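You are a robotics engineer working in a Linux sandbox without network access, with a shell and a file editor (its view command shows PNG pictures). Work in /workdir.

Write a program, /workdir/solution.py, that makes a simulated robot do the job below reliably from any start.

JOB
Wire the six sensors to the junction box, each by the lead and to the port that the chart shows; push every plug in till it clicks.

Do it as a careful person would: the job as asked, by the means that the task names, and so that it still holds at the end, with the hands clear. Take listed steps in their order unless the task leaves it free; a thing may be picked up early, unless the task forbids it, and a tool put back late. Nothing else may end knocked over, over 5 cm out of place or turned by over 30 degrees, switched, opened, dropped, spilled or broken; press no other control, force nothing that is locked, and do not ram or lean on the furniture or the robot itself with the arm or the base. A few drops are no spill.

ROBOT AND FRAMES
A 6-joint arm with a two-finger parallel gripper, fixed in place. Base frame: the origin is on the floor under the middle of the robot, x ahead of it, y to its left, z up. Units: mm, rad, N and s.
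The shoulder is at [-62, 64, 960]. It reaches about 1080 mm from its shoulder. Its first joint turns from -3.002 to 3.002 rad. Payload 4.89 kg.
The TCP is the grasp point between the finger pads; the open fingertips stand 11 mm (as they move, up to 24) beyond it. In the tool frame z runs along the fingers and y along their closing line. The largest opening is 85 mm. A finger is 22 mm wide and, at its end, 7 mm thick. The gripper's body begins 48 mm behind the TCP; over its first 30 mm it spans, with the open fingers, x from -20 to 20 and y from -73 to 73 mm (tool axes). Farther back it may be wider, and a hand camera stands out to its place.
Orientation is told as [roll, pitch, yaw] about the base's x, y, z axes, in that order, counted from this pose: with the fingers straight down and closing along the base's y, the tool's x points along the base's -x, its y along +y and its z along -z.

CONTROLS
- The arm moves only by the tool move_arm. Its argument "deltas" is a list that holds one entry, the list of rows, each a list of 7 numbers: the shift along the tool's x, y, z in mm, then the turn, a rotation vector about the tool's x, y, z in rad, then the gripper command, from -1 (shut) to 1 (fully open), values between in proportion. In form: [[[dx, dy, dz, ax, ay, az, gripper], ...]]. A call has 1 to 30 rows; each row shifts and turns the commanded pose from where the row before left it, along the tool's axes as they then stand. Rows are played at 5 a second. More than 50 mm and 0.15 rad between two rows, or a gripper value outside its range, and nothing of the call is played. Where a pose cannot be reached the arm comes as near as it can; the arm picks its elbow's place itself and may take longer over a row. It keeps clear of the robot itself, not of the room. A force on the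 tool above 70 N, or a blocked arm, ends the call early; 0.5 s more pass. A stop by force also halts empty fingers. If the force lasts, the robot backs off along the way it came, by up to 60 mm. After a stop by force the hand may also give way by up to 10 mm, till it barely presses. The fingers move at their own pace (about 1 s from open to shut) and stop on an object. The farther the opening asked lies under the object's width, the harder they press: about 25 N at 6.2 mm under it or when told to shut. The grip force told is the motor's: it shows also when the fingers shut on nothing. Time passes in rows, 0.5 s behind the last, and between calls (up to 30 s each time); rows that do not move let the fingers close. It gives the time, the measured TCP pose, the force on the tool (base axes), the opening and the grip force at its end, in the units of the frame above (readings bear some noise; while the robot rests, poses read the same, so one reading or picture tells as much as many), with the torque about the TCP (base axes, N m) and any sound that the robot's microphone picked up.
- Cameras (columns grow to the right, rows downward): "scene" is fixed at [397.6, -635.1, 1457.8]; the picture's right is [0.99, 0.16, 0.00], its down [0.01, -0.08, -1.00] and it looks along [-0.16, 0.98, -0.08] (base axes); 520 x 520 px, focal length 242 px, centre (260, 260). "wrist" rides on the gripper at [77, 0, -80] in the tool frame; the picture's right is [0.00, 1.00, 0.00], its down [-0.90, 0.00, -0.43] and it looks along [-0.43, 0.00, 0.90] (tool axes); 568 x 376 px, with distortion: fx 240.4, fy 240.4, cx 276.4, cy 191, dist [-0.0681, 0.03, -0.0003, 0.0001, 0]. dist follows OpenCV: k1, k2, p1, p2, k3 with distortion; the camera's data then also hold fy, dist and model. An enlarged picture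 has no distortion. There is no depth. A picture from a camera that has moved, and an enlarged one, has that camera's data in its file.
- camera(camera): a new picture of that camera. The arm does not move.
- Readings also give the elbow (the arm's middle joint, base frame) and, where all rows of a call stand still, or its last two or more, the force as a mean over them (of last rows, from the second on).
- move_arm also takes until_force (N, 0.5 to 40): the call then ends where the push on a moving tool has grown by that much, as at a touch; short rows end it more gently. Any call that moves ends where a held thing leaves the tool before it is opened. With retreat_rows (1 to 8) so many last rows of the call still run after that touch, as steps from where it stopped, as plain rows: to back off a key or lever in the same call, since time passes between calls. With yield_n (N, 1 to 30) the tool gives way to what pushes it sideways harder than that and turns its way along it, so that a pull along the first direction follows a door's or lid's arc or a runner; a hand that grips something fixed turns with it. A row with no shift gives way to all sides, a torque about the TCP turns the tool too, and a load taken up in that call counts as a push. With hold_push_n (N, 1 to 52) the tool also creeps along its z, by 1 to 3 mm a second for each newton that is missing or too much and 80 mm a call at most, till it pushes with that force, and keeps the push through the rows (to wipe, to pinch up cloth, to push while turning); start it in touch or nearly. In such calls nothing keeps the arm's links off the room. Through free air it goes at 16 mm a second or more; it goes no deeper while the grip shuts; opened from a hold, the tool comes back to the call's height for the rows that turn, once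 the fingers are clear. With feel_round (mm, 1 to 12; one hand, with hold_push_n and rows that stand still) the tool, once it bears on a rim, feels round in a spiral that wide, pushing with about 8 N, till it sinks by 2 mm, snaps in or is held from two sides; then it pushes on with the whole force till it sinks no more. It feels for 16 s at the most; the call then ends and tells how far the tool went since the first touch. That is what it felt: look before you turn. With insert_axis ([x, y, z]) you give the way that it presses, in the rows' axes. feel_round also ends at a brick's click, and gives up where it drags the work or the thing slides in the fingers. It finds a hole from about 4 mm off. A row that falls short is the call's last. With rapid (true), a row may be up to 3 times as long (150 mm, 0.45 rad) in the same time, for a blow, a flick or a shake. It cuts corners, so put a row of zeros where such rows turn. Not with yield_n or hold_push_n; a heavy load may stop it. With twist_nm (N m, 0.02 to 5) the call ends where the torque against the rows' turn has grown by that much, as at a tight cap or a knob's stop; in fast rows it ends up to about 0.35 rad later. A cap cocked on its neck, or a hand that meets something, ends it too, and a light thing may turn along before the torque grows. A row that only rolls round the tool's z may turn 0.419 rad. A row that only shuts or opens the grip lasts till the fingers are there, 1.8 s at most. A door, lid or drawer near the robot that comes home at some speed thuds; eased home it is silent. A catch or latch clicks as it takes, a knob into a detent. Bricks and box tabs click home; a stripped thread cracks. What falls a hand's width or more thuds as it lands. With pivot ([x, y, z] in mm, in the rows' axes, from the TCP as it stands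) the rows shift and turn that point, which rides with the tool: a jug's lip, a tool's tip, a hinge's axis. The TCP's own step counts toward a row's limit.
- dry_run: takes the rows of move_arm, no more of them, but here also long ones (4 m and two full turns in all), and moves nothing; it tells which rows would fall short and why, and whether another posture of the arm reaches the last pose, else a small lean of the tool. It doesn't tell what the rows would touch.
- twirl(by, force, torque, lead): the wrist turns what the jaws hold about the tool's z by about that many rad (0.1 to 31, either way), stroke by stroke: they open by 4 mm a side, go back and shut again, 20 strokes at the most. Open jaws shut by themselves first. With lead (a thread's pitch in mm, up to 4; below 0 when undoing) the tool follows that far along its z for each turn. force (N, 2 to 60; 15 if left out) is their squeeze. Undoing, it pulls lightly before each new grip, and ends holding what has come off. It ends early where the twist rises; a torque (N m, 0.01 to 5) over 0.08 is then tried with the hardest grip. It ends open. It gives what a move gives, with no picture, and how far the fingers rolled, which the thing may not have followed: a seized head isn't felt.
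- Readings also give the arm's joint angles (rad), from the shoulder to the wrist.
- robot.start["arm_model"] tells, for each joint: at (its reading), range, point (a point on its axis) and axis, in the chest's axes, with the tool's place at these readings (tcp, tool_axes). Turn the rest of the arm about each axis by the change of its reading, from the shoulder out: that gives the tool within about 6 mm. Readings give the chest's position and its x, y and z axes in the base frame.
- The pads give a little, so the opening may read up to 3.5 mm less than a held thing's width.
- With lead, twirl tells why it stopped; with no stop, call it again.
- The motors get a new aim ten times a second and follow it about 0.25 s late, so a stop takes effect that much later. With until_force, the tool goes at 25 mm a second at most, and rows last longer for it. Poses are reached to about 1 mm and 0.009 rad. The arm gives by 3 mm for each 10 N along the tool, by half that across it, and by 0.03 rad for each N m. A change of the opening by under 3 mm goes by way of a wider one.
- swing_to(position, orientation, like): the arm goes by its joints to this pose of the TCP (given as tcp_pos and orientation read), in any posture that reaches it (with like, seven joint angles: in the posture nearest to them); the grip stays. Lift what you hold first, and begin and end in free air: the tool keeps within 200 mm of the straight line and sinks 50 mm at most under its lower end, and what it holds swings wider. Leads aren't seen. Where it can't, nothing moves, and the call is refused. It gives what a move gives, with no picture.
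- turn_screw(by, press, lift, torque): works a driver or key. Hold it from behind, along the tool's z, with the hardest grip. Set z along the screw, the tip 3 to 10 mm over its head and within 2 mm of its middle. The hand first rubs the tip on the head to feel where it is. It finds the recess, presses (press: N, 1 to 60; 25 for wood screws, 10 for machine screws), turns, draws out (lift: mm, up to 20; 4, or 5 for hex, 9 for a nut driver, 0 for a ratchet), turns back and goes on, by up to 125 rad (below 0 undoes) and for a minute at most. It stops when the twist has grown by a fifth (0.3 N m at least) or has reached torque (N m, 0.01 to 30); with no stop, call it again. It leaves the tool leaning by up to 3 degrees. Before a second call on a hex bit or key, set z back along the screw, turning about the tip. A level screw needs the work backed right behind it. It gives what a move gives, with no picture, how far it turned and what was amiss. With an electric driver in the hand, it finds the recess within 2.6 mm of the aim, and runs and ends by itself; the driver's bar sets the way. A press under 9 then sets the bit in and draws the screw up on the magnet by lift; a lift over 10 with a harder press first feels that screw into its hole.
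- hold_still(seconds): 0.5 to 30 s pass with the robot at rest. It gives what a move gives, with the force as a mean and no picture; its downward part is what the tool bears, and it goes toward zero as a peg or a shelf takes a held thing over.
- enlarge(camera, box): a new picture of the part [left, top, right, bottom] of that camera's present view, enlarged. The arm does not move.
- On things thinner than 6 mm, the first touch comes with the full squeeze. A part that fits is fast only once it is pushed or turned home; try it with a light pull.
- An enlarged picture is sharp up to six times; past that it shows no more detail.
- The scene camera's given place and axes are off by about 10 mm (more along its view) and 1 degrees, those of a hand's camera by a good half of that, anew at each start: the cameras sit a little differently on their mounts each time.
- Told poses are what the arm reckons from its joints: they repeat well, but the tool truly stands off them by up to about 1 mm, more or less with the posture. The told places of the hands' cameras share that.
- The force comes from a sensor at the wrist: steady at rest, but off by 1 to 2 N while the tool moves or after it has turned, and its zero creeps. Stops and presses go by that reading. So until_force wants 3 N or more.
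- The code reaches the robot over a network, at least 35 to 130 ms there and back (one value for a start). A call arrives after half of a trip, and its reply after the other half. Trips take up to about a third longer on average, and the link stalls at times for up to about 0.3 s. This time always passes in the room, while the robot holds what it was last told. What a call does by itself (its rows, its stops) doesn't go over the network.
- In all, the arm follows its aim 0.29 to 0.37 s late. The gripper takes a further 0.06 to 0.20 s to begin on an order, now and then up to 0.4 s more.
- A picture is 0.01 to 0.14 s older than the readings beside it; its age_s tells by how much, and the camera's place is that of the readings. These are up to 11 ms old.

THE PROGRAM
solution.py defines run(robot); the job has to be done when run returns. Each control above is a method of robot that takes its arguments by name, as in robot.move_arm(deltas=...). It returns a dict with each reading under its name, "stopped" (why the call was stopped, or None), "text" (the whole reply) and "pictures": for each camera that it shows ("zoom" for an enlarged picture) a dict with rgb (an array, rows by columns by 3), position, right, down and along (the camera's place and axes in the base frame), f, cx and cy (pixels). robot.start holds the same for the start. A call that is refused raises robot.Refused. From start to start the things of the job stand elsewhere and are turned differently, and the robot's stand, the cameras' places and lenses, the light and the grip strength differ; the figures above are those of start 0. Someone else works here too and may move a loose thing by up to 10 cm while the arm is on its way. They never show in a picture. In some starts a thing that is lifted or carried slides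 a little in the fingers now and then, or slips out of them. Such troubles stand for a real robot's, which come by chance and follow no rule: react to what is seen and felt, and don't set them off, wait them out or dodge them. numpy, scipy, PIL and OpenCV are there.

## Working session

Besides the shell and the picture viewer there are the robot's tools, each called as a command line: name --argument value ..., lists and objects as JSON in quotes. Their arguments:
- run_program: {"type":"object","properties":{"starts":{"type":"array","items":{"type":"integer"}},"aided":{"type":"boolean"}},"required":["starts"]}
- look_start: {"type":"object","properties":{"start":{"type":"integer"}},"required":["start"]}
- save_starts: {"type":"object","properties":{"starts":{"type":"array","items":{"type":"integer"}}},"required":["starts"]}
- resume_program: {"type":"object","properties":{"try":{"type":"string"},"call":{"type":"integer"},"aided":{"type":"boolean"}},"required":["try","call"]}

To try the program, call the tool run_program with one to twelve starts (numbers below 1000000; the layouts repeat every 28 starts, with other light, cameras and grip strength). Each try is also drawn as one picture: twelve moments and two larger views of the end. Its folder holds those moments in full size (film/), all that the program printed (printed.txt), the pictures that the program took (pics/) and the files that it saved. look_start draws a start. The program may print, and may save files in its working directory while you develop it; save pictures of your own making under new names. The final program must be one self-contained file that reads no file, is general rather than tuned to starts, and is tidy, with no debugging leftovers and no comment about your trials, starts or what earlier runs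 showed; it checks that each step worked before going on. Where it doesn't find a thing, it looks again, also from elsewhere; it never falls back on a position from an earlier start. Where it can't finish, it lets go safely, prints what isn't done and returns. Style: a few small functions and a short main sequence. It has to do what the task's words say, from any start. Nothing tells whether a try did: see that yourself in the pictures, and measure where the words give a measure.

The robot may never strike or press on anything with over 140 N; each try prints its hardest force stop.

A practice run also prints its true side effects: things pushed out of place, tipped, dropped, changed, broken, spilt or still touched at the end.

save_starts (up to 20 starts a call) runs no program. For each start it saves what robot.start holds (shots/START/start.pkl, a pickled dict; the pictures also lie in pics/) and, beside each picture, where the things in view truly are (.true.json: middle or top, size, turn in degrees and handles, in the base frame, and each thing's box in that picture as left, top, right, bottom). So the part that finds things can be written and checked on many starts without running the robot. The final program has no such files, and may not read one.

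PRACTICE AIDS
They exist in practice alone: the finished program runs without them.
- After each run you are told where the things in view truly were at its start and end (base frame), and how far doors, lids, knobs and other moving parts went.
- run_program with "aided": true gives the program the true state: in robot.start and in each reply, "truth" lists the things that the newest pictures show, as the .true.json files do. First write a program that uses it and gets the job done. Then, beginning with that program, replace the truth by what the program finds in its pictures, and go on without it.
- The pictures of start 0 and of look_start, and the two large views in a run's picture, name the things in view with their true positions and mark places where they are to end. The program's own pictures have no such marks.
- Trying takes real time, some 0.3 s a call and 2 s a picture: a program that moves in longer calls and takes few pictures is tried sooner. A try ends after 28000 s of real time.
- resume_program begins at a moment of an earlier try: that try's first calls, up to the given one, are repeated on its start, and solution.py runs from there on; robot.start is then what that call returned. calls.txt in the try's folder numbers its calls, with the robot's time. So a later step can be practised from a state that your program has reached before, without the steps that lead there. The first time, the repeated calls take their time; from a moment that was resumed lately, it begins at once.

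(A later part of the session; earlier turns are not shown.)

```bash
cd /workdir && cat dev/p4.py
```

```text
class Job:
    """The wiring as it stands, and the steps that carry it on."""

    def __init__(self, hand, rail, wiring):
        self.hand, self.rail, self.wiring, self.inward = hand, rail, wiring, heading(rail.yaw)
        self.wired, self.top, self.chance = set(), None, np.random.default_rng(0)
        self.above = {colour: set() for colour in wiring}  # the leads wired since this one was last lifted
        self.tries = {colour: '' for colour in wiring}  # since its last plug went in: p for picked, l for loosened

    def open_sockets(self, colour):
        return [socket for socket in self.wiring[colour] if socket not in self.wired]

    def loose_leads(self):
        return list(filter(self.open_sockets, self.wiring))

    def survey(self):
        hand, rail, views = self.hand, self.rail, []
        for right in sorted((-280, 240), key=lambda x: np.linalg.norm(rail.point(x, 0, 0) - hand.at)):
            hand.go(hand.within_reach(rail.point(right, -130, 280), 10), rail.yaw)
            views += [hand.look([0, 0, 300, 228]), hand.look([268, 0, 568, 228])]
        self.top = TopView(views, rail, rail.point(0, -120, 0), (640, 220), 1.4)

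    def room(self, at, yaw):
        """What a hand that grips there has to spare: to the rail, the plugs in it, and the end of its reach."""
        def gap(depth, width, middle, half_size):
            points = patch(at, yaw, [-depth, 0, depth], np.linspace(-width, width, 7))
            beyond = np.abs(((points - self.rail.middle) @ self.rail.axes)[..., :2] - middle) - half_size
            return np.linalg.norm(np.maximum(beyond, 0), axis=-1).min(-1) - 5

        gaps = [gap(20, 68, (0, 40), (320, 40)), self.hand.spare_reach(at + 85 * UP) - 12]
        return np.min(gaps + [gap(12, 38, (SOCKET_X[k], -33), (7, 33)) for k in self.wired], 0)

    def in_loops(self, colours, points):
        """Which points lie within the loops in which these leads hang once they are wired."""
        right, inward, _ = self.rail.local(points)
        inside = np.zeros(right.shape, bool)
        for first, second in (SOCKET_X[list(self.wiring[colour])] for colour in colours):
            half, aside = abs(first - second) / 2, np.abs(right - (first + second) / 2)
            inside |= (aside < half * (1 + inward / 300) + 30) & (inward > half / 2 - 275)
        return inside

    def free_spot(self, colour, cost):
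        """(merit, place) for the best place to lay down a plug, given what each place costs besides."""
        top = self.top
        space = ndi.distance_transform_edt(top.mask(colour, 'table')) * top.pitch
        merit = ndi.gaussian_filter(np.minimum(space, 75), 15 / top.pitch) - np.abs(top.inward + 160) / 8 - cost
        merit += 2 * max(len(self.tries[colour]) - 1, 0) * np.sin(top.right / 50 + self.chance.uniform(0, 2 * np.pi))
        merit -= 2 * BARRED * ((top.inward > -110) | (top.inward < -200) | (np.abs(top.right) > 440))
        best = np.unravel_index(merit.argmax(), merit.shape)
        return merit[best], top.points[best]

    def plan_first(self, colour, side):
        """(merit, socket, spot): where a lead's first plug goes, and where its other end is to be set down.

        A lead keeps its bend, and curls unless the plug on its right side (side > 0) goes into the right socket.
        The end that is set down creeps back towards the socket, so the spot lies beyond the free place.
        """
        plans, reached = [], self.hand.spare_reach(self.top.points + HANG * UP) > -10
        for socket, second in self.wiring[colour], self.wiring[colour][::-1]:
            way = np.sign(second - socket)
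            beyond = (self.top.right - SOCKET_X[socket]) * way
            merit, spot = self.free_spot(colour, BARRED * ~(reached & (beyond > 120) & (beyond < 325)))
            plans.append((merit - 12 * side * way, socket, spot + 35 * way * self.rail.axes[:, 0]))
        return max(plans, key=lambda plan: plan[0])

    def reachable_plugs(self, colour):
        plugs = self.top.plugs(colour)[:len(self.open_sockets(colour))]
        for plug, other in zip(plugs, plugs[::-1]):
            plug.side = np.sign(np.cross(heading(plug.yaw), other.at - plug.at)[2])
        return [plug for plug in plugs if self.room(plug.grip, plug.yaw) > 0]

    def choose(self):
        """The lead to go on with, and the plug to pick it up by (None if it has to be loosened first).

        A lead that is lifted from inside a loop which lies over it gets hooked; the order keeps that rare.
        """
        plugs = {colour: self.reachable_plugs(colour) for colour in self.loose_leads()}

        @cache
        def trouble(colour, before):
            over, cable = self.above[colour] | before, self.top.points[self.top.mask(colour)]
            free = sum(not self.in_loops(over, plug.at) for plug in plugs[colour])
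            return (4, .5, 0)[free] + 2 * self.in_loops(over, cable).sum() / (len(cable) + 1)

        options = []
        for colour, tries in ((colour, self.tries[colour]) for colour in plugs):
            cost = 20 * len(self.open_sockets(colour)) + len(tries) + min(
                sum(trouble(lead, frozenset(order[:k])) for k, lead in enumerate(order))
                for order in permutations(plugs) if order[0] == colour)
            repeats = {kind: 1.6 * (len(tries) - len(tries.rstrip(kind))) for kind in 'pl'}
            options.append((cost + 3 + repeats['l'], colour, None))
            for plug in (plug for plug in plugs[colour] if self.top.clutter(plug) < 1):
                crowding = 1 - np.clip(self.plan_first(colour, plug.side)[0] / 70, 0, 1)
                risk = self.top.clutter(plug) + crowding + 4 * self.in_loops(self.above[colour], plug.at)
                options.append((cost + risk + repeats['p'], colour, plug))
        return min(options, key=lambda option: option[0])[1:]

    def hover(self, at, yaw, gap):
        """Bring the narrowly opened hand above a place on the table, and look at that closely."""
        hand = self.hand
        hand.open(gap)
        hand.go(hand.within_reach(at + 125 * UP, 5), yaw)
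        hand.go(at + 83 * UP, yaw)
        return TopView([hand.look([120, 20, 440, 228])], self.rail, at, (70, 70), .5)

    def reach_down(self, at, yaw, depth, tilt=0.):
        """Lower the fingers round something on the table and shut them. The width of what they hold."""
        hand, along = self.hand, tool_axes(yaw, tilt)[:, 2]
        hand.go(at - 50 * along, yaw, tilt)
        hand.go(at - depth * along, yaw, tilt, step=3, until_force=4)
        return hand.open(0) if (at - hand.at) @ along < 24.5 else 0

    def slant(self, socket):
        """How far the hand leans back over a plug for this socket: a far one is out of its upright reach."""
        return .3 if self.hand.spare_reach(self.rail.sockets[socket]) < -35 else 0.

    def pick(self, plug, socket):
        """Grip a plug that lies on the table and is meant for this socket. True if it is held."""
        near = self.hover(plug.grip, plug.yaw, 20)
        plug = next((seen for seen in near.plugs(plug.colour) if np.linalg.norm(seen.at - plug.at) < 15), None)
        if plug is None or near.clutter(plug) > 1.2 or self.room(plug.grip, plug.yaw) < -3:
            return False
        tilt = self.slant(socket) if self.hand.spare_reach(plug.at - 75 * heading(plug.yaw)) > 15 else 0.
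        return 12 < self.reach_down(plug.grip, plug.yaw, 22 if tilt or near.clutter(plug) > .1 else 18, tilt) < 15

    def present(self, place, seat, pitch, **options):
        """Bring a plug that sits so in the hand to a place, pointing inward. The hand rolls to gain reach."""
        roll = np.clip((25 + 180 * pitch - self.hand.spare_reach(place + 30 * self.inward)) / 170, 0, .45)
        at = place - tool_axes(self.rail.yaw, -pitch, roll) @ seat
        return self.hand.go(at, self.rail.yaw, -pitch, roll, **options)

    def grip_wired(self, socket, tilt):
        """Grip the plug that is in a socket. True if the fingers found it."""
        place = self.rail.sockets[socket] - 20 * self.inward
        self.hand.open(26)
        self.present(place, (-2, 0, 95), -tilt)
        self.present(place, (-2, 0, 18), -tilt, step=5, until_force=6)
        return self.hand.open(0) > 12

    def unplug(self, socket, tilt):
        """Draw a plug out again, to lay its lead anew. True if it is held."""
        return self.grip_wired(socket, tilt) and self.hand.shift(-50 * self.inward, step=3, until_force=25)

    def carry(self, places):
        """Take the gripped plug through these places. False if it is lost or its lead is caught.

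        Turning upsets the force reading, so the hand turns to face the rail only between two moves.
        """
        hand = self.hand
        for at in places:
            if not (hand.go(hand.within_reach(at, 5), hand.yaw, until_force=6) and hand.reply['finger_gap'] > 11):
                return False
            if abs(wrap(hand.yaw - self.rail.yaw)) > .05:
                hand.go(hand.at, self.rail.yaw)
        return True

    def aim(self, socket):
        """Line the plug up with the socket as the camera shows them both. False if it sits badly in the hand."""
        hand, target = self.hand, self.rail.sockets[socket]
        if not self.present(target - 48 * self.inward, (-2, 0, 19), -self.slant(socket), until_force=10):
            return False
        view = hand.look_at(hand.at + hand.axes @ [-8, 0, 18], 150)
        seat, pitch, clearness = seat_in_hand(view)
        if clearness < 1.4 or pitch < -.55 or seat[0] + 35 * max(pitch, 0) > 4:
            return False
        ring = find_ring(view, self.rail, target, 4)
        if ring is not None:
            target = view.on_plane(ring, target, self.inward)[0]
        return all(self.present(target - gap * self.inward, seat, pitch, until_force=8) for gap in (40, 34))

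    def push_home(self):
        """Push the gripped plug into the socket before it. True if it clicked."""
        hand, clicks = self.hand, self.hand.heard.count('snap')
        hand.shift(24 * self.inward, step=1.5, until_force=20)
        if hand.heard.count('snap') == clicks:
            hand.play([np.zeros(6)] * 3, hold_push_n=20, feel_round=4, insert_axis=list(self.inward @ hand.axes))
        return hand.heard.count('snap') > clicks

    def lay_down(self, at):
        """Put the plug, if it is still held, on the table, and not near its edge."""
        hand = self.hand
        right, inward, _ = self.rail.local(at)
        if hand.reply['finger_gap'] > 11:
            hand.go(self.rail.point(right, max(inward, -200), 35), hand.yaw, until_force=12)
            hand.shift((self.rail.table + 30 - hand.at[2]) * UP, until_force=6)

    def set_aside(self, colour):
        """Back away from a socket and put the plug down near by, without pushing its cable off the table."""
        hand, top = self.hand, self.top
        hand.shift(-self.inward * max(0, self.rail.local(hand.at)[1] + 70), until_force=25)
        distance = np.linalg.norm((top.points - hand.at)[..., :2], axis=-1)
        barred = (distance > 120) | (top.inward < -125) | (self.room(top.points, hand.yaw) < 10)
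        self.lay_down(self.free_spot(colour, BARRED * barred + distance / 4)[1])

    def route(self, socket, spot, side):
        """The places through which the gripped plug goes to its socket.

        By its first plug a lead is lifted clear of the others, and its hanging end is set down on the spot.
        An end that was not seen (side = 0) may hang from the table, so such a lead is lifted above the edge.
        """
        before = self.rail.sockets[socket] - 90 * self.inward + 55 * UP
        if spot is None:
            return [self.hand.at + 70 * UP, before]
        lifted = self.rail.point(self.rail.local(self.hand.at)[0], -120 if side else -240, HANG - 38)
        high = spot + 70 * self.inward + HANG * UP
        return [lifted] + [high + (before - high) * [out, out, down] for out, down in DESCENT]

    def wire(self, colour, socket, spot, side):
        """Take the gripped plug to its socket and push it in. True if it is in."""
        source = self.hand.at
        if not self.carry(self.route(socket, spot, side)):
            self.lay_down(source)
            return False
        self.above[colour].clear()
        if not (self.aim(socket) and self.push_home()):
            self.set_aside(colour)
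            return False
        self.wired.add(socket)
        for other in self.loose_leads():
            self.above[other] |= {colour} - {other}
        return True

    def plug_in(self, plug):
        """Pick up a plug and wire it. True if it is in."""
        sockets = self.open_sockets(plug.colour)
        _, socket, spot = self.plan_first(plug.colour, plug.side) if len(sockets) == 2 else (0, sockets[0], None)
        return self.pick(plug, socket) and self.wire(plug.colour, socket, spot, plug.side)

    def lay_anew(self, colour, plugged):
        """Unplug a half-wired lead and wire that end again, so that the other comes to lie elsewhere."""
        self.wired.discard(plugged)
        _, socket, spot = self.plan_first(colour, 0)
        if self.unplug(plugged, max(self.slant(plugged), self.slant(socket))):
            self.wire(colour, socket, spot, 0)

    def cable_hold(self, top, colour, near, distance):
        """(merit, place, yaw) for the best grip on a lead's bare cable, about so far from a point."""
        points = top.points[top.mask(colour)][::3]
        at, yaw = np.repeat(points, 12, 0), np.tile(self.rail.yaw + np.linspace(-1.45, 1.45, 12), len(points))
        cable = top.read(top.mask(colour), patch(at, yaw, np.linspace(-12, 12, 9), 0)).mean(-1)
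        bare = top.read(top.mask('table'), patch(at, yaw, np.linspace(-14, 14, 8), [-13, -10, -7, 7, 10, 13])).mean(-1)
        doubled = top.read(ndi.gaussian_filter(top.mask(colour).astype(float), 8 / top.pitch), at)
        merit = 100 * cable + 300 * (bare - 1 - doubled) - np.abs(np.linalg.norm(at - near, axis=1) - distance) / 2
        merit -= BARRED * ((self.room(at, yaw) < 0) | (cable + 3 * bare < 3.2) | self.in_loops(self.above[colour], at))
        return max(zip(merit, at, yaw), key=lambda hold: hold[0], default=(-BARRED, near, 0))

    def plan_drag(self, colour, end):
        """(merit, place, yaw, pull): where to grip a lead and how to pull it, so that this end trails to a free spot."""
        top, spare_reach = self.top, self.hand.spare_reach
        grip_merit, at, yaw = self.cable_hold(top, colour, end, 60)
        trail, length = top.points - end, np.linalg.norm(at - end)
        distance = np.linalg.norm(trail, axis=-1) + 1e-6
        goals = top.points + trail * (length / distance)[..., None]
        right, inward, _ = self.rail.local(goals)
        allowed = ((distance > 70) & (inward > -220) & (inward < -90) & (np.abs(right) < 500) & (spare_reach(goals) > 20)
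                   & (spare_reach(top.points) > 50) & ~self.in_loops(self.above[colour], top.points))
        merit, spot = self.free_spot(colour, BARRED * ~allowed + (distance + length - trail @ (at - end) / distance) / 8)
        return grip_merit + merit, at, yaw, goals[(top.points == spot).all(-1)][0] - at

    def drag(self, colour):
        """Pull a loose lead over the table by its cable, so that a plug comes to lie free. True if it was pulled."""
        hand, top = self.hand, self.top
        outermost = sorted(top.points[top.mask(colour)], key=lambda point: point @ self.inward)[:1]
        plans = [self.plan_drag(colour, end) for end in [plug.at for plug in top.plugs(colour)[:2]] or outermost]
        merit, at, yaw, pull = max(plans, key=lambda plan: plan[0], default=[-BARRED] * 4)
        if merit < -BARRED / 2:
            return False
        merit, at, yaw = self.cable_hold(self.hover(at, yaw, 14), colour, at, 0)
        if merit < -BARRED / 2 or not 1 < self.reach_down(at, yaw, 16) < 9:
            return False
        hand.shift(50 * UP, until_force=5)
        hand.shift(pull, until_force=5)
        hand.shift(-42 * UP, until_force=5)
        return True

    def let_go(self):
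        self.hand.open(26)
        self.hand.shift(-70 * self.hand.axes[:, 2])

    def advance(self):
        """Get one more plug in, or else make that possible."""
        self.survey()
        colour, plug = self.choose()
        plugged = set(self.wiring[colour]) & self.wired
        self.tries[colour] += 'p' if plug else 'l'
        if plug and self.plug_in(plug):
            self.tries[colour] = ''
        elif not plug and plugged:
            self.lay_anew(colour, *plugged)
        elif not plug:
            self.drag(colour)
        self.let_go()

    def press_all(self):
        """Press each plug home once more, and take note of any that is gone."""
        for socket in sorted(self.wired):
            if self.grip_wired(socket, self.slant(socket)):
                self.hand.shift(9 * self.inward, step=1, until_force=18)
            else:
                self.wired.discard(socket)
            self.let_go()


def run(robot):
    hand = Hand(robot)
    try:
        rail = find_rail(hand)
        job = Job(hand, rail, read_chart(hand, rail))
        for _ in range(40):
            job.advance()
            if not job.loose_leads():
                job.press_all()
            if not job.loose_leads():
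                break
        job.survey()
    except (GiveUp, robot.Refused) as reason:
        print('Not done:', reason)
```

```bash
cd /workdir && cat dev/p2.py dev/p3.py dev/p5.py dev/dbg.py; cat dev/ev.sh
```

```text
# How things look, as red, green and blue over the table's own, and the shading they may have.
LOOKS = {
    'red': ((1.08, .45, .49), .45, 1.3), 'yellow': ((1.22, 1.13, .35), .45, 1.2),
    'blue': ((.37, .59, 1.23), .45, 1.3), 'green': ((.37, .86, .65), .45, 1.3),
    'purple': ((.7, .49, 1.15), .45, 1.3), 'white': ((1.28, 1.37, 1.56), .7, 1.2),
    'orange': ((1.2, .5, .2), .4, 1.3), 'grey': ((1.28, 1.37, 1.56), .33, .7),
    'black': ((1.28, 1.37, 1.56), 0, .33), 'table': ((1, 1, 1), .5, 1.25),
}
NAMES = np.array([*LOOKS, 'unseen'])
RADIUS = 7.
RAIL_END = 370
PLUG_SCORE = .7
HUES = {'red': 178, 'yellow': 25, 'green': 72, 'blue': 110, 'purple': 137}
HANG = 480.
BARRED = 1000
DESCENT = (0, 0), (0, .2), (.4, .35), (.75, .6), (1, 1)


def classify(rgb, table_colour):
    """The name in LOOKS that suits each pixel best, as an index into NAMES."""
    relative, misfits = rgb / np.float32(table_colour), []
    for colour, darkest, lightest in LOOKS.values():
        colour = np.float32(colour)
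        shade = np.clip(relative @ colour / (colour @ colour), darkest, lightest)
        misfits.append(((relative - shade[..., None] * colour) ** 2).sum(-1))
    return np.argmin(misfits, 0)


@dataclass
class Plug:
    """A plug on the table: the middle of its body, and the way its nose points."""
    colour: str
    at: np.ndarray
    yaw: float
    score: float
    side: int = 0

    @property
    def grip(self):
        return self.at - 3.5 * heading(self.yaw)


def patch(at, yaw, ahead, aside):
    """For each place and yaw, the points that lie so far ahead of it and so far to its left."""
    offsets = np.reshape(np.meshgrid(ahead, aside), (2, -1)).T
    return at[..., None, :] + offsets @ np.stack([heading(yaw), heading(yaw + np.pi / 2)], -2)


class TopView:
    """What lies on the table, as seen from straight above."""

    def __init__(self, views, rail, middle, half_size, pitch):
        self.rail, self.pitch = rail, pitch
        middle = np.r_[middle[:2], rail.table + RADIUS]
        self.points = grid(middle, heading(rail.yaw - np.pi / 2), heading(rail.yaw), *half_size, pitch)
        self.right, self.inward, _ = rail.local(self.points)
        open_table = (self.inward < -2) | (np.abs(self.right) > RAIL_END)
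        self.kinds = np.full(open_table.shape, len(LOOKS))
        nearest = np.full(open_table.shape, np.inf)
        for view in views:
            pixels = view.project(self.points)
            shown = open_table & (pixels > 1).all(-1) & (pixels < np.array(view.rgb.shape[1::-1]) - 2).all(-1)
            distance = np.linalg.norm(self.points - view.pose()[0], axis=-1)
            best = shown & (distance < nearest)
            rgb = cv2.GaussianBlur(view.sample(self.points), (0, 0), .6)
            if best.any():
                table_colour = np.median(rgb[shown & (rgb[..., 0] > 1.2 * rgb[..., 2])], 0)
                self.kinds[best], nearest[best] = classify(rgb[best], table_colour), distance[best]
        fringe = self.mask('white', 'grey') & ndi.binary_dilation(self.mask('blue', 'purple'), iterations=2)
        fringe |= self.mask('grey') & ndi.binary_dilation(self.mask('white'), iterations=2)
        self.kinds[fringe] = list(NAMES).index('table')
        self.bulky = ndi.grey_opening(~self.mask('table'), round(8 / pitch))

    def mask(self, *names):
        return np.isin(NAMES, names)[self.kinds]

    def read(self, image, points):
        """The values of a picture with this view's layout, at points in the room."""
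        cells = ((points - self.points[0, 0]) @ self.rail.axes)[..., 1::-1] / self.pitch
        return ndi.map_coordinates(image, np.moveaxis(cells, -1, 0), output=float, order=1, mode='nearest')

    def plugs(self, colour):
        """The plugs of this colour, the most distinct first."""
        own, black = (ndi.gaussian_filter(self.mask(name).astype(float), 1 / self.pitch) for name in (colour, 'black'))
        dark = np.maximum(black, ndi.gaussian_filter(self.mask('grey').astype(float), 1 / self.pitch) / 2)

        def score(x):
            pose = np.r_[x[:2], 0], x[2] / 20
            body = self.read(own, patch(*pose, np.linspace(-15, 15, 11), np.linspace(-6, 6, 5))).mean()
            sides = self.read(own, patch(*pose, np.linspace(-15, 15, 7), [-9, 9])).mean()
            ends = self.read(own, patch(*pose, [-18, -20, 18, 20], [-6, -3, 3, 6])).mean()
            boot = self.read(dark, patch(*pose, np.linspace(-26, -19, 4), [-1.5, 1.5])).mean()
            cable = self.read(own, patch(*pose, [-32, -35], 0)).mean()
            return body - .5 * sides - .3 * ends + .3 * boot + .1 * cable

        thick, found = ndi.gaussian_filter(own, 5 / self.pitch), []
        peaks = (thick > .5) & (thick == ndi.maximum_filter(thick, int(12 / self.pitch)))
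        for seed in self.points[peaks][np.argsort(-thick[peaks])][:12]:
            starts = [np.r_[seed[:2] + shift * heading(yaw)[:2], 20 * yaw]
                      for yaw in np.arange(0, 2 * np.pi, .3) for shift in (-7, 0, 7)]
            best = max(starts, key=score)
            for x in best, best + [0, 0, 20 * np.pi]:
                fit = minimize(lambda x: -score(x), x, method='Nelder-Mead',
                               options=dict(initial_simplex=x + 2.5 * np.eye(4, 3), xatol=.1, fatol=.002))
                found.append(Plug(colour, np.r_[fit.x[:2], seed[2]], wrap(fit.x[2] / 20), -fit.fun))
        found.sort(key=lambda plug: -plug.score)
        return [plug for k, plug in enumerate(found) if plug.score > PLUG_SCORE
                and all(np.linalg.norm(plug.at - other.at) > 12 for other in found[:k])]

    def clutter(self, plug):
        """0 for a plug that lies free, over 1 if something lies on it or in the way of the fingers."""
        along = np.arange(-12, 13, 2)
        body, fingers = (patch(plug.grip, plug.yaw, along, aside) for aside in (np.r_[-4:5:2], np.r_[-18:-11, 12:19]))
        return (10 * self.read(~self.mask(plug.colour, 'table'), body).mean()
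                + 3 * self.read(~self.mask('table'), fingers).mean() + 10 * self.read(self.bulky, fingers).mean())


def glyph(rgb):
    """The writing in a patch, cut to its bounds and scaled to one size and contrast."""
    ink = np.abs(rgb[..., 0] - np.median(rgb[..., 0]))
    marks = ink > np.percentile(ink, 98) / 2
    inside = np.zeros_like(marks)
    inside[1:-1, 1:-1] = True
    marks &= ~ndi.binary_propagation(marks & ~inside, mask=marks)
    letters = blobs(marks, marks.sum() / 25)
    if not letters:
        return np.zeros(48 * 24)
    left, top, width, height = cv2.boundingRect(np.concatenate(letters))
    cut = cv2.resize(ink[top:top + height, left:left + width], (48, 24), interpolation=cv2.INTER_AREA)
    cut = cv2.GaussianBlur(cut, (0, 0), 1.2).ravel()
    return (cut - cut.mean()) / (np.linalg.norm(cut - cut.mean()) + 1e-6)


def socket_labels(views, rail):
    """The writing above each socket."""
    labels = []
    for k, socket in enumerate(rail.sockets):
        above, half_size = (17, (23, 6.5)) if k in SENSORS else (25, (15, 14))
        view = min(views, key=lambda view: np.linalg.norm(view.tcp - socket))
        labels.append(glyph(view.sample(grid(socket + above * UP, rail.axes[:, 0], -UP, *half_size, .25))))
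    return np.array(labels)


def chart_bars(view, rail):
    """The two ends of each coloured lead drawn on the chart, from its top row down."""
    pixels = np.argwhere(np.ones(view.rgb.shape[:2]))[:, ::-1]
    behind = (view.on_plane(pixels, rail.point(0, 0, 15)) - rail.middle) @ rail.axes[:, 1] > 85
    behind = behind.reshape(view.rgb.shape[:2])
    hue, saturation, value = cv2.split(cv2.cvtColor(cv2.blur(view.rgb, (3, 3)), cv2.COLOR_RGB2HSV))
    bars = {}
    for colour, own in HUES.items():
        alike = np.abs((hue.astype(int) - own + 90) % 180 - 90) < 14
        patches = blobs(alike & (saturation > (150 if colour == 'yellow' else 90)) & (value > 35) & behind, 150)
        if patches:
            middle = patches[0].mean(0)
            along = np.linalg.svd(patches[0] - middle, full_matrices=False)[2][0]
            along *= -np.sign(along[0])
            bars[colour] = middle + np.outer(np.percentile((patches[0] - middle) @ along, [1, 99]), along)
    return dict(sorted(bars.items(), key=lambda bar: -bar[1][:, 1].sum()))


def chart_rows(view, bars, labels):
    """(how sure, {colour: (sensor, port)}) for the best match of the chart's writing with the labels."""
    def match(across, sockets):
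        cells = np.stack(np.meshgrid(np.linspace(*across, 160), np.linspace(-.48, .48, 56)), -1)
        patches = [cv2.perspectiveTransform(np.float32(cells + [0, row]), warp) for row in range(6)]
        writing = [glyph(np.float32(cv2.remap(view.rgb, patch, None, cv2.INTER_CUBIC))) for patch in patches]
        likeness = writing @ labels[sockets].T
        rows, found = linear_sum_assignment(-likeness)
        return likeness[rows, found].min(), np.array(sockets)[found]

    readings = []
    for white_row in range(6):
        colours = list(bars)
        colours.insert(white_row, 'white')
        ends = [(end, colours.index(colour)) for colour in bars for end in (0, 1)]
        warp = cv2.findHomography(np.float32(ends), np.concatenate(list(bars.values())))[0]
        (words, sensors), (digits, ports) = match((-.62, -.02), SENSORS), match((1.04, 1.32), PORTS)
        readings.append((min(words, digits), dict(zip(colours, zip(sensors, ports)))))
    return max(readings, key=lambda reading: reading[0])


def read_chart(hand, rail):
    """{colour: (sensor's socket, port's socket)}, as the chart and the labels on the rail tell."""
    for right, up, tilt, box in [(0, 330, .65, (90, 0, 470, 235)), (0, 380, .6, (40, 0, 520, 235)),
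                                 (-150, 300, .75, (40, 0, 520, 235)), (150, 300, .75, (40, 0, 520, 235))]:
        views = []
        for x in (-235, 0, 235):
            hand.go(rail.point(x + right / 10, -120, 80), rail.yaw, .85)
            views.append(hand.look_at(rail.point(x, 0, 15), 170))
        hand.go(hand.within_reach(rail.point(right, -30, up), 10), rail.yaw, tilt)
        view = hand.look(box)
        bars = chart_bars(view, rail)
        if len(bars) == len(HUES):
            sureness, wiring = chart_rows(view, bars, socket_labels(views, rail))
            if sureness > .75:
                return wiring
    raise GiveUp('the chart could not be read')


# A plug's outline from above and behind. Each stretch runs between two (ahead, radius, angle from the top).
OUTLINE = [((17, 7, -.9), (17, 7, .9)), ((-17.4, 4.7, -1), (-17.4, 4.7, 1)), ((-27.5, 2.4, -.8), (-27.5, 2.4, .8))] + [
    ((ahead, radius, side * angle), (to_ahead, to_radius, side * to_angle)) for side in (-1, 1)
    for ahead, radius, angle, to_ahead, to_radius, to_angle in
    [(-11, 6.95, 1.57, -15, 6.95, 1.57), (-16.2, 6.85, 1.8, -16.2, 6.85, 2.2), (-21, 3.95, 1.57, -27, 3, 1.57)]]


def seat_in_hand(view):
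    """(the middle of the gripped plug in the tool's axes, how far its nose points up), from its outline."""
    ahead, radius, angle = np.concatenate([np.linspace(*stretch, 6) for stretch in OUTLINE]).T
    image = cv2.GaussianBlur(np.sqrt(np.float32(view.rgb)), (0, 0), 1.2)

    def misfit(poses):
        x, y, z, pitch = poses[..., None]
        colours = []
        for size in radius - .3, radius + .3:
            up, side = size * np.cos(angle), size * np.sin(angle)
            local = np.stack([x - ahead * np.cos(pitch) + up * np.sin(pitch), y + side,
                              z - ahead * np.sin(pitch) - up * np.cos(pitch)], -1)
            pixels = view.project(view.tcp + local @ view.tool.T)
            colours.append(cv2.remap(image, np.float32(pixels), None, cv2.INTER_LINEAR))
        return -np.sqrt(np.linalg.norm(colours[0] - colours[1], axis=-1)).mean(-1)

    fit = differential_evolution(misfit, [(-12, 10), (-2.5, 2.5), (10, 28), (-.62, .4)], popsize=100, maxiter=120, tol=.002,
                                 recombination=.9, vectorized=True, updating='deferred', polish=False, seed=0)
    return fit.x[:3], fit.x[3], -fit.fun


# ---- dev logging
import pickle, inspect
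np.set_printoptions(precision=1, suppress=True, linewidth=170)
LOG, STATE, EVENTS = [], {}, []
def note(*a):
    EVENTS.append('[v%d t%.0f] ' % (len(LOG), STATE['hand'].reply['time_s']) + ' '.join(str(x) for x in a))
    open('events.txt', 'a').write(EVENTS[-1] + '\n')
_look = Hand.look
def _logged(self, box=None, *a, **k):
    r0 = self.robot
    class Spy:
        def camera(s, **k): s.r = r0.camera(**k); return s.r
        def enlarge(s, **k): s.r = r0.enlarge(**k); return s.r
    spy = self.robot = Spy()
    try: v = _look(self, box, *a, **k)
    finally: self.robot = r0
    LOG.append(dict(pic=list(spy.r['pictures'].values())[0], reply={k: x for k, x in self.reply.items() if k not in ('truth', 'pictures')}, truth=spy.r.get('truth'), by=[f.function for f in inspect.stack()[1:4]], box=box, wired=set(STATE['job'].wired) if 'job' in STATE else set()))
    if spy.r.get('heard'): note('HEARD in look', spy.r['heard'])
    v.index = len(LOG) - 1
    return v
Hand.look = _logged
def loc(p): return ((p - STATE['rail'].middle) @ STATE['rail'].axes).round(1) if 'rail' in STATE else p
def short(x):
    if isinstance(x, Plug): return '%s%s/%d s%.2f' % ('%+d' % x.side, loc(x.at)[:2].round(), np.degrees(wrap(x.yaw - STATE['rail'].yaw)), x.score)
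    if isinstance(x, (TopView, View, Hand, Rail)): return '.'
    if isinstance(x, tuple): return ' '.join(short(y) for y in x)
    if isinstance(x, np.ndarray) and x.shape == (3,): return str(loc(x)[:2].round())
    if isinstance(x, float): return '%.2f' % x
    return str(x)
_play = Hand.play
def _play2(self, rows, **o):
    n = len(self.heard); ok = _play(self, rows, **o); r = self.reply
    if 'until_force' in o and ok: STATE['F'] = max(STATE.get('F', 0), np.linalg.norm(r['wrist_force']))
    if not ok or len(self.heard) > n or 'feel_round' in o:
        by = [f.function for f in inspect.stack()[1:5] if f.function not in ('go', 'shift', '<genexpr>', 'w')][0]
        F = np.array(r['wrist_force']) @ STATE['rail'].axes if 'rail' in STATE else r['wrist_force']
        note('    ', by, loc(self.at), 'F', F, 'gap', r['finger_gap'], self.heard[n:], str(r['stopped'])[:60].replace('the force on the tool changed by as', 'F'), 'FEEL ' + r['text'][r['text'].find('the tool went'):][:200].replace('\n', ' ') if 'feel_round' in o else '')
    return ok
Hand.play = _play2
def spy_on(cls, name):
    f = getattr(cls, name)
    def w(self, *a, **k):
        if cls is Job: STATE['job'] = self
        r = f(self, *a, **k); note(name, short(a), '->', short(r), 'gap', STATE['hand'].reply['finger_gap'], 'Fmax %.1f' % STATE.pop('F', 0)); return r
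    setattr(cls, name, w)
for name in SPIED if 'SPIED' in globals() else ('choose', 'pick', 'unplug', 'wire', 'drag', 'aim', 'grip_wired'):
    spy_on(Job, name)
_init = Hand.__init__
def _init2(self, robot):
    _init(self, robot); STATE['hand'] = self
Hand.__init__ = _init2
_find = find_rail
def find_rail(hand):
    STATE['rail'] = _find(hand); return STATE['rail']
_rows = chart_rows
def chart_rows(*a):
    r = _rows(*a); note('chart', round(r[0], 2), {c: tuple(map(int, v)) for c, v in r[1].items()}); return r
_seat = seat_in_hand
def seat_in_hand(v):
    r = _seat(v); note('seat', r[0], 'pitch %.0f clear %.2f' % (np.degrees(r[1]), r[2])); return r
_carry = Job.carry
def _carry2(self, places):
    if len(places) > 2: note('plan', short(places[1] - 70 * self.inward))
    return _carry(self, places)
Job.carry = _carry2
_run = run
def run(robot):
    try: _run(robot)
    finally:
        h = STATE['hand']
        open('events.txt', 'w').write('\n'.join(EVENTS) + '\n')
        cnt = lambda s: sum(s in e for e in EVENTS)
        print('wired', len(STATE['job'].wired) if 'job' in STATE else None, 'steps', cnt('choose'), 'drag', cnt('] drag'), 'fail', cnt('-> False'), 'unplug', cnt('] unplug'), 'feel', cnt('FEEL'), 'pops', h.heard.count('pop'), 'thuds', h.heard.count('thud'))
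        pickle.dump(dict(log=LOG, start={k: v for k, v in robot.start.items()}, err=h.mount_error, sockets=STATE['rail'].sockets if 'rail' in STATE else None), open('log.pkl', 'wb'))
# short event list: only what is out of the ordinary, plus choices
for r in "$@"; do echo == $r; grep -v "push_home.*snap\|chart\|\] pick.*-> True\|aim.*True\|seat.*pitch -\?[0-3] \|grip_wired.*True\|press_all.*row\|wire.*True" runs/$r/events.txt | sed 's/stopped in row/row/; s/ gap [0-9.]* Fmax 0.0//; s/choose  -> //; s/  */ /g' | cut -c1-170; done
```

run_program --starts '[8,2,10,13,0,1]'

```text
start 8: the program ran to its end; ended at 1180 s after 559 calls; force stops 0; side effects: sw red lead a on the floor; sw red lead b on the floor; picture: runs/016_start8/film.png
truly, at the start (base frame, mm): red sensor lead middle [709.0, 464.0, 741.0]; red sensor plug middle [839.0, 483.0, 747.0], turned -69.0 degrees; red sensor plug middle [822.0, 530.0, 747.0], turned -70.0 degrees; yellow sensor lead middle [390.0, 659.0, 743.0]; yellow sensor plug middle [509.0, 601.0, 747.0], turned 77.0 degrees; yellow sensor plug middle [522.0, 650.0, 747.0], turned -105.0 degrees; blue sensor lead middle [137.0, 501.0, 743.0]; blue sensor plug middle [268.0, 491.0, 747.0], turned 97.0 degrees; blue sensor plug middle [262.0, 541.0, 747.0], turned 98.0 degrees; green sensor lead middle [213.0, 669.0, 743.0]; green sensor plug middle [97.0, 650.0, 747.0], turned -72.0 degrees; green sensor plug middle [82.0, 697.0, 747.0], turned -72.0 degrees; white sensor lead middle [512.0, 571.0, 743.0]; white sensor plug middle [406.0, 515.0, 747.0], turned -55.0 degrees; white sensor plug middle [378.0, 556.0, 747.0], turned -55.0 degrees; purple sensor lead middle [749.0, 641.0, 743.0]
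truly, at the end (base frame, mm): red sensor lead middle [689.0, 320.0, 3.0]; yellow sensor lead middle [315.0, 595.0, 760.0]; yellow sensor plug middle [370.0, 716.0, 785.0], turned 23.0 degrees; yellow sensor plug middle [235.0, 716.0, 785.0], turned 180.0 degrees; blue sensor lead middle [393.0, 598.0, 760.0]; blue sensor plug middle [490.0, 716.0, 785.0], turned 42.0 degrees; blue sensor plug middle [295.0, 716.0, 785.0], turned 178.0 degrees; green sensor lead middle [530.0, 608.0, 766.0]; green sensor plug middle [410.0, 716.0, 785.0], turned 2.0 degrees; green sensor plug middle [645.0, 716.0, 785.0], turned -2.0 degrees; white sensor lead middle [623.0, 598.0, 757.0]; white sensor plug middle [570.0, 716.0, 785.0], turned 178.0 degrees; white sensor plug middle [705.0, 716.0, 785.0], turned 2.0 degrees; purple sensor lead middle [655.0, 606.0, 761.0]; purple sensor plug middle [530.0, 716.0, 785.0], turned -5.0 degrees; purple sensor plug middle [765.0, 716.0, 785.0], turned -2.0 degrees
wired 10 steps 40 drag 28 fail 29 unplug 1 feel 1 pops 1 thuds 2

start 2: the program ran to its end; ended at 1110 s after 433 calls; force stops 0; side effects: none; picture: runs/016_start2/film.png
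truly, at the start (base frame, mm): red sensor lead middle [734.0, 523.0, 743.0]; red sensor plug middle [839.0, 471.0, 747.0], turned -90.0 degrees; red sensor plug middle [876.0, 514.0, 747.0], turned 18.0 degrees; yellow sensor lead middle [282.0, 567.0, 744.0]; yellow sensor plug middle [428.0, 560.0, 747.0], turned 100.0 degrees; yellow sensor plug middle [379.0, 657.0, 747.0], turned 114.0 degrees; blue sensor lead middle [114.0, 510.0, 743.0]; green sensor lead middle [212.0, 550.0, 744.0]; white sensor lead middle [457.0, 451.0, 743.0]; white sensor plug middle [326.0, 453.0, 747.0], turned -103.0 degrees; white sensor plug middle [336.0, 502.0, 747.0], turned -102.0 degrees; purple sensor lead middle [721.0, 542.0, 744.0]; purple sensor plug middle [590.0, 514.0, 747.0], turned -3.0 degrees; purple sensor plug middle [595.0, 582.0, 747.0], turned -87.0 degrees
truly, at the end (base frame, mm): red sensor lead middle [261.0, 565.0, 760.0]; red sensor plug middle [400.0, 666.0, 785.0], turned -176.0 degrees; red sensor plug middle [125.0, 666.0, 785.0], turned 0.0 degrees; yellow sensor lead middle [263.0, 544.0, 761.0]; yellow sensor plug middle [320.0, 666.0, 785.0], turned 0.0 degrees; yellow sensor plug middle [185.0, 666.0, 785.0], turned 180.0 degrees; blue sensor lead middle [336.0, 550.0, 758.0]; blue sensor plug middle [440.0, 666.0, 785.0], turned -165.0 degrees; blue sensor plug middle [245.0, 666.0, 784.0], turned -5.0 degrees; green sensor lead middle [476.0, 555.0, 761.0]; green sensor plug middle [360.0, 666.0, 785.0], turned -2.0 degrees; green sensor plug middle [595.0, 666.0, 785.0], turned -180.0 degrees; white sensor lead middle [589.0, 543.0, 760.0]; white sensor plug middle [520.0, 666.0, 785.0], turned -1.0 degrees; white sensor plug middle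 [655.0, 666.0, 785.0], turned -3.0 degrees; purple sensor lead middle [599.0, 554.0, 760.0]
wired 12 steps 13 drag 1 fail 0 unplug 0 feel 1 pops 0 thuds 0

start 10: the program ran to its end; ended at 1068 s after 536 calls; force stops 0; side effects: none; picture: runs/016_start10/film.png
truly, at the start (base frame, mm): red sensor lead middle [622.0, 500.0, 747.0]; red sensor plug middle [737.0, 516.0, 747.0], turned 88.0 degrees; red sensor plug middle [739.0, 565.0, 747.0], turned 96.0 degrees; yellow sensor lead middle [301.0, 484.0, 743.0]; yellow sensor plug middle [436.0, 484.0, 747.0], turned -66.0 degrees; yellow sensor plug middle [415.0, 530.0, 747.0], turned -66.0 degrees; blue sensor lead middle [114.0, 407.0, 743.0]; blue sensor plug middle [245.0, 402.0, 747.0], turned 99.0 degrees; blue sensor plug middle [238.0, 451.0, 747.0], turned -82.0 degrees; green sensor lead middle [260.0, 588.0, 743.0]; green sensor plug middle [132.0, 559.0, 747.0], turned -89.0 degrees; green sensor plug middle [131.0, 609.0, 747.0], turned -89.0 degrees; white sensor lead middle [461.0, 457.0, 743.0]; white sensor plug middle [347.0, 392.0, 747.0], turned -72.0 degrees; white sensor plug middle [331.0, 439.0, 747.0], turned -71.0 degrees; purple sensor lead middle [701.0, 513.0, 743.0]
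truly, at the end (base frame, mm): red sensor lead middle [250.0, 527.0, 770.0]; red sensor plug middle [400.0, 616.0, 785.0], turned -10.0 degrees; red sensor plug middle [125.0, 616.0, 785.0], turned -177.0 degrees; yellow sensor lead middle [247.0, 495.0, 758.0]; yellow sensor plug middle [320.0, 616.0, 785.0], turned 18.0 degrees; yellow sensor plug middle [185.0, 616.0, 785.0], turned 16.0 degrees; blue sensor lead middle [348.0, 500.0, 757.0]; blue sensor plug middle [440.0, 616.0, 785.0], turned 168.0 degrees; blue sensor plug middle [245.0, 616.0, 785.0], turned -37.0 degrees; green sensor lead middle [260.0, 588.0, 743.0]; green sensor plug middle [132.0, 560.0, 747.0], turned 94.0 degrees; green sensor plug middle [131.0, 609.0, 747.0], turned -89.0 degrees; white sensor lead middle [589.0, 493.0, 760.0]; white sensor plug middle [520.0, 616.0, 785.0], turned 0.0 degrees; white sensor plug middle [655.0, 616.0, 785.0], turned 176.0 degrees; purple sensor lead middle [596.0, 504.0, 760.0]
wired 10 steps 40 drag 30 fail 29 unplug 0 feel 0 pops 0 thuds 0

start 13: the program ran to its end; ended at 1108 s after 433 calls; force stops 0; side effects: none; picture: runs/016_start13/film.png
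truly, at the start (base frame, mm): red sensor lead middle [758.0, 490.0, 743.0]; red sensor plug middle [888.0, 476.0, 747.0], turned 95.0 degrees; red sensor plug middle [884.0, 525.0, 747.0], turned 95.0 degrees; yellow sensor lead middle [307.0, 558.0, 743.0]; yellow sensor plug middle [442.0, 560.0, 747.0], turned -67.0 degrees; yellow sensor plug middle [422.0, 606.0, 747.0], turned -67.0 degrees; blue sensor lead middle [120.0, 520.0, 743.0]; blue sensor plug middle [242.0, 471.0, 747.0], turned 79.0 degrees; blue sensor plug middle [251.0, 520.0, 747.0], turned -102.0 degrees; green sensor lead middle [117.0, 596.0, 743.0]; green sensor plug middle [-12.0, 573.0, 747.0], turned -91.0 degrees; green sensor plug middle [-11.0, 623.0, 747.0], turned -91.0 degrees; white sensor lead middle [520.0, 472.0, 743.0]; white sensor plug middle [390.0, 454.0, 747.0], turned -93.0 degrees; white sensor plug middle [392.0, 504.0, 747.0], turned -93.0 degrees; purple sensor lead middle [786.0, 614.0, 743.0]
truly, at the end (base frame, mm): red sensor lead middle [261.0, 562.0, 770.0]; red sensor plug middle [125.0, 666.0, 785.0], turned -1.0 degrees; red sensor plug middle [400.0, 666.0, 785.0], turned 0.0 degrees; yellow sensor lead middle [250.0, 543.0, 760.0]; yellow sensor plug middle [320.0, 666.0, 785.0], turned 141.0 degrees; yellow sensor plug middle [185.0, 666.0, 785.0], turned 177.0 degrees; blue sensor lead middle [343.0, 549.0, 759.0]; blue sensor plug middle [440.0, 666.0, 785.0], turned -148.0 degrees; blue sensor plug middle [245.0, 666.0, 785.0], turned 1.0 degrees; green sensor lead middle [475.0, 554.0, 759.0]; green sensor plug middle [360.0, 666.0, 785.0], turned -151.0 degrees; green sensor plug middle [595.0, 666.0, 784.0], turned 164.0 degrees; white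 sensor lead middle [589.0, 544.0, 758.0]; white sensor plug middle [520.0, 666.0, 785.0], turned 0.0 degrees; white sensor plug middle [655.0, 666.0, 785.0], turned 0.0 degrees; purple sensor lead middle [597.0, 553.0, 764.0]
wired 12 steps 13 drag 1 fail 0 unplug 0 feel 1 pops 0 thuds 0

start 0: the program ran to its end; ended at 1066 s after 433 calls; force stops 0; side effects: none; picture: runs/016_start0/film.png
truly, at the start (base frame, mm): red sensor lead middle [689.0, 557.0, 744.0]; red sensor plug middle [814.0, 598.0, 747.0], turned -60.0 degrees; red sensor plug middle [786.0, 645.0, 747.0], turned -57.0 degrees; yellow sensor lead middle [253.0, 600.0, 743.0]; yellow sensor plug middle [370.0, 661.0, 747.0], turned -74.0 degrees; blue sensor lead middle [-25.0, 565.0, 743.0]; blue sensor plug middle [83.0, 510.0, 747.0], turned 59.0 degrees; blue sensor plug middle [109.0, 552.0, 747.0], turned -122.0 degrees; green sensor lead middle [13.0, 685.0, 743.0]; white sensor lead middle [425.0, 471.0, 742.0]; white sensor plug middle [295.0, 493.0, 747.0], turned 69.0 degrees; white sensor plug middle [313.0, 540.0, 747.0], turned 69.0 degrees; purple sensor lead middle [589.0, 585.0, 743.0]; purple sensor plug middle [459.0, 604.0, 747.0], turned -110.0 degrees
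truly, at the end (base frame, mm): red sensor lead middle [167.0, 611.0, 766.0]; red sensor plug middle [300.0, 716.0, 785.0], turned -2.0 degrees; red sensor plug middle [25.0, 716.0, 785.0], turned -179.0 degrees; yellow sensor lead middle [151.0, 606.0, 760.0]; yellow sensor plug middle [85.0, 716.0, 785.0], turned 173.0 degrees; yellow sensor plug middle [220.0, 716.0, 785.0], turned -179.0 degrees; blue sensor lead middle [257.0, 600.0, 761.0]; blue sensor plug middle [340.0, 716.0, 785.0], turned 147.0 degrees; blue sensor plug middle [145.0, 716.0, 785.0], turned -179.0 degrees; green sensor lead middle [374.0, 604.0, 762.0]; green sensor plug middle [260.0, 716.0, 785.0], turned -2.0 degrees; green sensor plug middle [495.0, 716.0, 785.0], turned -35.0 degrees; white sensor lead middle [493.0, 593.0, 760.0]; white sensor plug middle [420.0, 716.0, 785.0], turned 1.0 degrees; white sensor plug middle [555.0, 716.0, 785.0], turned 7.0 degrees; purple sensor lead middle [494.0, 604.0, 763.0]
wired 12 steps 13 drag 1 fail 0 unplug 0 feel 1 pops 0 thuds 0

start 1: the program ran to its end; ended at 1175 s after 474 calls; force stops 0; side effects: none; picture: runs/016_start1/film.png
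truly, at the start (base frame, mm): red sensor lead middle [724.0, 615.0, 743.0]; red sensor plug middle [847.0, 569.0, 747.0], turned 81.0 degrees; red sensor plug middle [855.0, 618.0, 747.0], turned 81.0 degrees; yellow sensor lead middle [298.0, 576.0, 743.0]; yellow sensor plug middle [420.0, 526.0, 747.0], turned -102.0 degrees; yellow sensor plug middle [429.0, 575.0, 747.0], turned -102.0 degrees; blue sensor lead middle [15.0, 584.0, 743.0]; blue sensor plug middle [145.0, 569.0, 747.0], turned 95.0 degrees; blue sensor plug middle [142.0, 618.0, 747.0], turned 95.0 degrees; green sensor lead middle [95.0, 581.0, 743.0]; white sensor lead middle [464.0, 414.0, 742.0]; white sensor plug middle [334.0, 430.0, 747.0], turned 71.0 degrees; white sensor plug middle [350.0, 478.0, 747.0], turned 71.0 degrees; purple sensor lead middle [701.0, 478.0, 743.0]; purple sensor plug middle [585.0, 539.0, 747.0], turned -129.0 degrees; purple sensor plug middle [616.0, 579.0, 747.0], turned -129.0 degrees
truly, at the end (base frame, mm): red sensor lead middle [217.0, 562.0, 765.0]; red sensor plug middle [350.0, 666.0, 785.0], turned 30.0 degrees; red sensor plug middle [75.0, 666.0, 785.0], turned -179.0 degrees; yellow sensor lead middle [209.0, 544.0, 759.0]; yellow sensor plug middle [270.0, 666.0, 785.0], turned 25.0 degrees; yellow sensor plug middle [135.0, 666.0, 785.0], turned 179.0 degrees; blue sensor lead middle [292.0, 548.0, 759.0]; blue sensor plug middle [390.0, 666.0, 785.0], turned 53.0 degrees; blue sensor plug middle [195.0, 666.0, 785.0], turned -179.0 degrees; green sensor lead middle [431.0, 577.0, 766.0]; green sensor plug middle [545.0, 666.0, 785.0], turned -37.0 degrees; green sensor plug middle [310.0, 666.0, 785.0], turned 0.0 degrees; white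 sensor lead middle [532.0, 543.0, 761.0]; white sensor plug middle [470.0, 666.0, 785.0], turned 0.0 degrees; white sensor plug middle [605.0, 666.0, 785.0], turned 180.0 degrees; purple sensor lead middle [548.0, 555.0, 758.0]
wired 12 steps 16 drag 2 fail 2 unplug 0 feel 0 pops 0 thuds 0
```

```bash
cd /workdir
sh dev/ev.sh 016_start8 | head -70
```

```text
== 016_start8
[v16 t41] purple +1[147. -80.]/96 s1.18
[v17 t58] plan [ 98. -200.]
[v18 t135] push_home [286.5 -24.8 15.5] F [12.5 -2.8 0.8] gap 13.7 None FEEL the tool went since the first touch: [-0.5, 0.7, -0.1] chest position: [0.3, -0.3, 960.0] che
[v18 t143] lay_down [ 248.4 -124.4 34.7] F [ 0.5 -1. -0.8] gap 13.3 thud, thud None 
[v18 t146] wire purple 11 [ 98. -200.] 1.00 -> False gap 13.3 Fmax 5.2
[v22 t155] white +1[ -91. -176.]/126 s1.09
[v23 t172] plan [ -6. -200.]
[v24 t228] seat [-2.1 -0. 22.2] pitch -17 clear 2.30
[v28 t245] white +0[ 16. -177.]/94 s1.16
[v34 t294] blue +1[-202. -241.]/-83 s1.15
[v35 t309] plan [-136. -190.]
[v40 t379] blue +0[-122. -187.]/63 s1.12
[v46 t425] yellow +1[ 37. -127.]/-103 s1.05
[v47 t440] plan [-356. -171.]
[v52 t525] yellow +0[-332. -158.]/61 s1.17
[v58 t572] green +1[-388. -35.]/107 s1.20
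[v59 t587] plan [ -0. -178.]
[v64 t669] green +0[ -9. -195.]/74 s1.15
[v70 t716] red None
[v70 t716] drag red -> False
[v74 t724] purple +1[ 248. -121.]/10 s1.13
[v75 t738] plan [ 7. -120.]
[v76 t799] seat [-1.4 -0. 20.7] pitch -22 clear 2.13
[v80 t816] purple None
[v80 t833] unplug [288.1 -76.6 14.1] F [0.1 0.7 0.1] gap 13.7 pop None 
[v80 t833] unplug 11 0.30 -> True gap 13.7 Fmax 0.7
[v80 t833] plan [ 12. -124.]
[v81 t896] seat [-6.4 -0. 19.4] pitch -16 clear 1.82
[v85 t913] purple +0[ -30. -125.]/56 s0.94
[v87 t940] seat [ 2. -0. 14.8] pitch -13 clear 1.97
[v91 t957] red None
[v91 t957] drag red -> False
[v95 t966] red None
[v95 t966] drag red -> False
[v99 t974] red None
[v99 t974] drag red -> False
[v103 t982] red None
[v103 t982] drag red -> False
[v107 t990] red None
[v107 t990] drag red -> False
[v111 t999] red None
[v111 t999] drag red -> False
[v115 t1007] red None
[v115 t1007] drag red -> False
[v119 t1015] red None
[v119 t1015] drag red -> False
[v123 t1024] red None
[v123 t1024] drag red -> False
[v127 t1032] red None
[v127 t1032] drag red -> False
[v131 t1040] red None
[v131 t1040] drag red -> False
[v135 t1049] red None
[v135 t1049] drag red -> False
[v139 t1056] red None
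[v139 t1056] drag red -> False
[v143 t1065] red None
[v143 t1065] drag red -> False
[v147 t1073] red None
[v147 t1073] drag red -> False
[v151 t1081] red None
[v151 t1081] drag red -> False
[v155 t1089] red None
[v155 t1089] drag red -> False
[v159 t1098] red None
[v159 t1098] drag red -> False
[v163 t1106] red None
[v163 t1106] drag red -> False
[v167 t1114] red None
```

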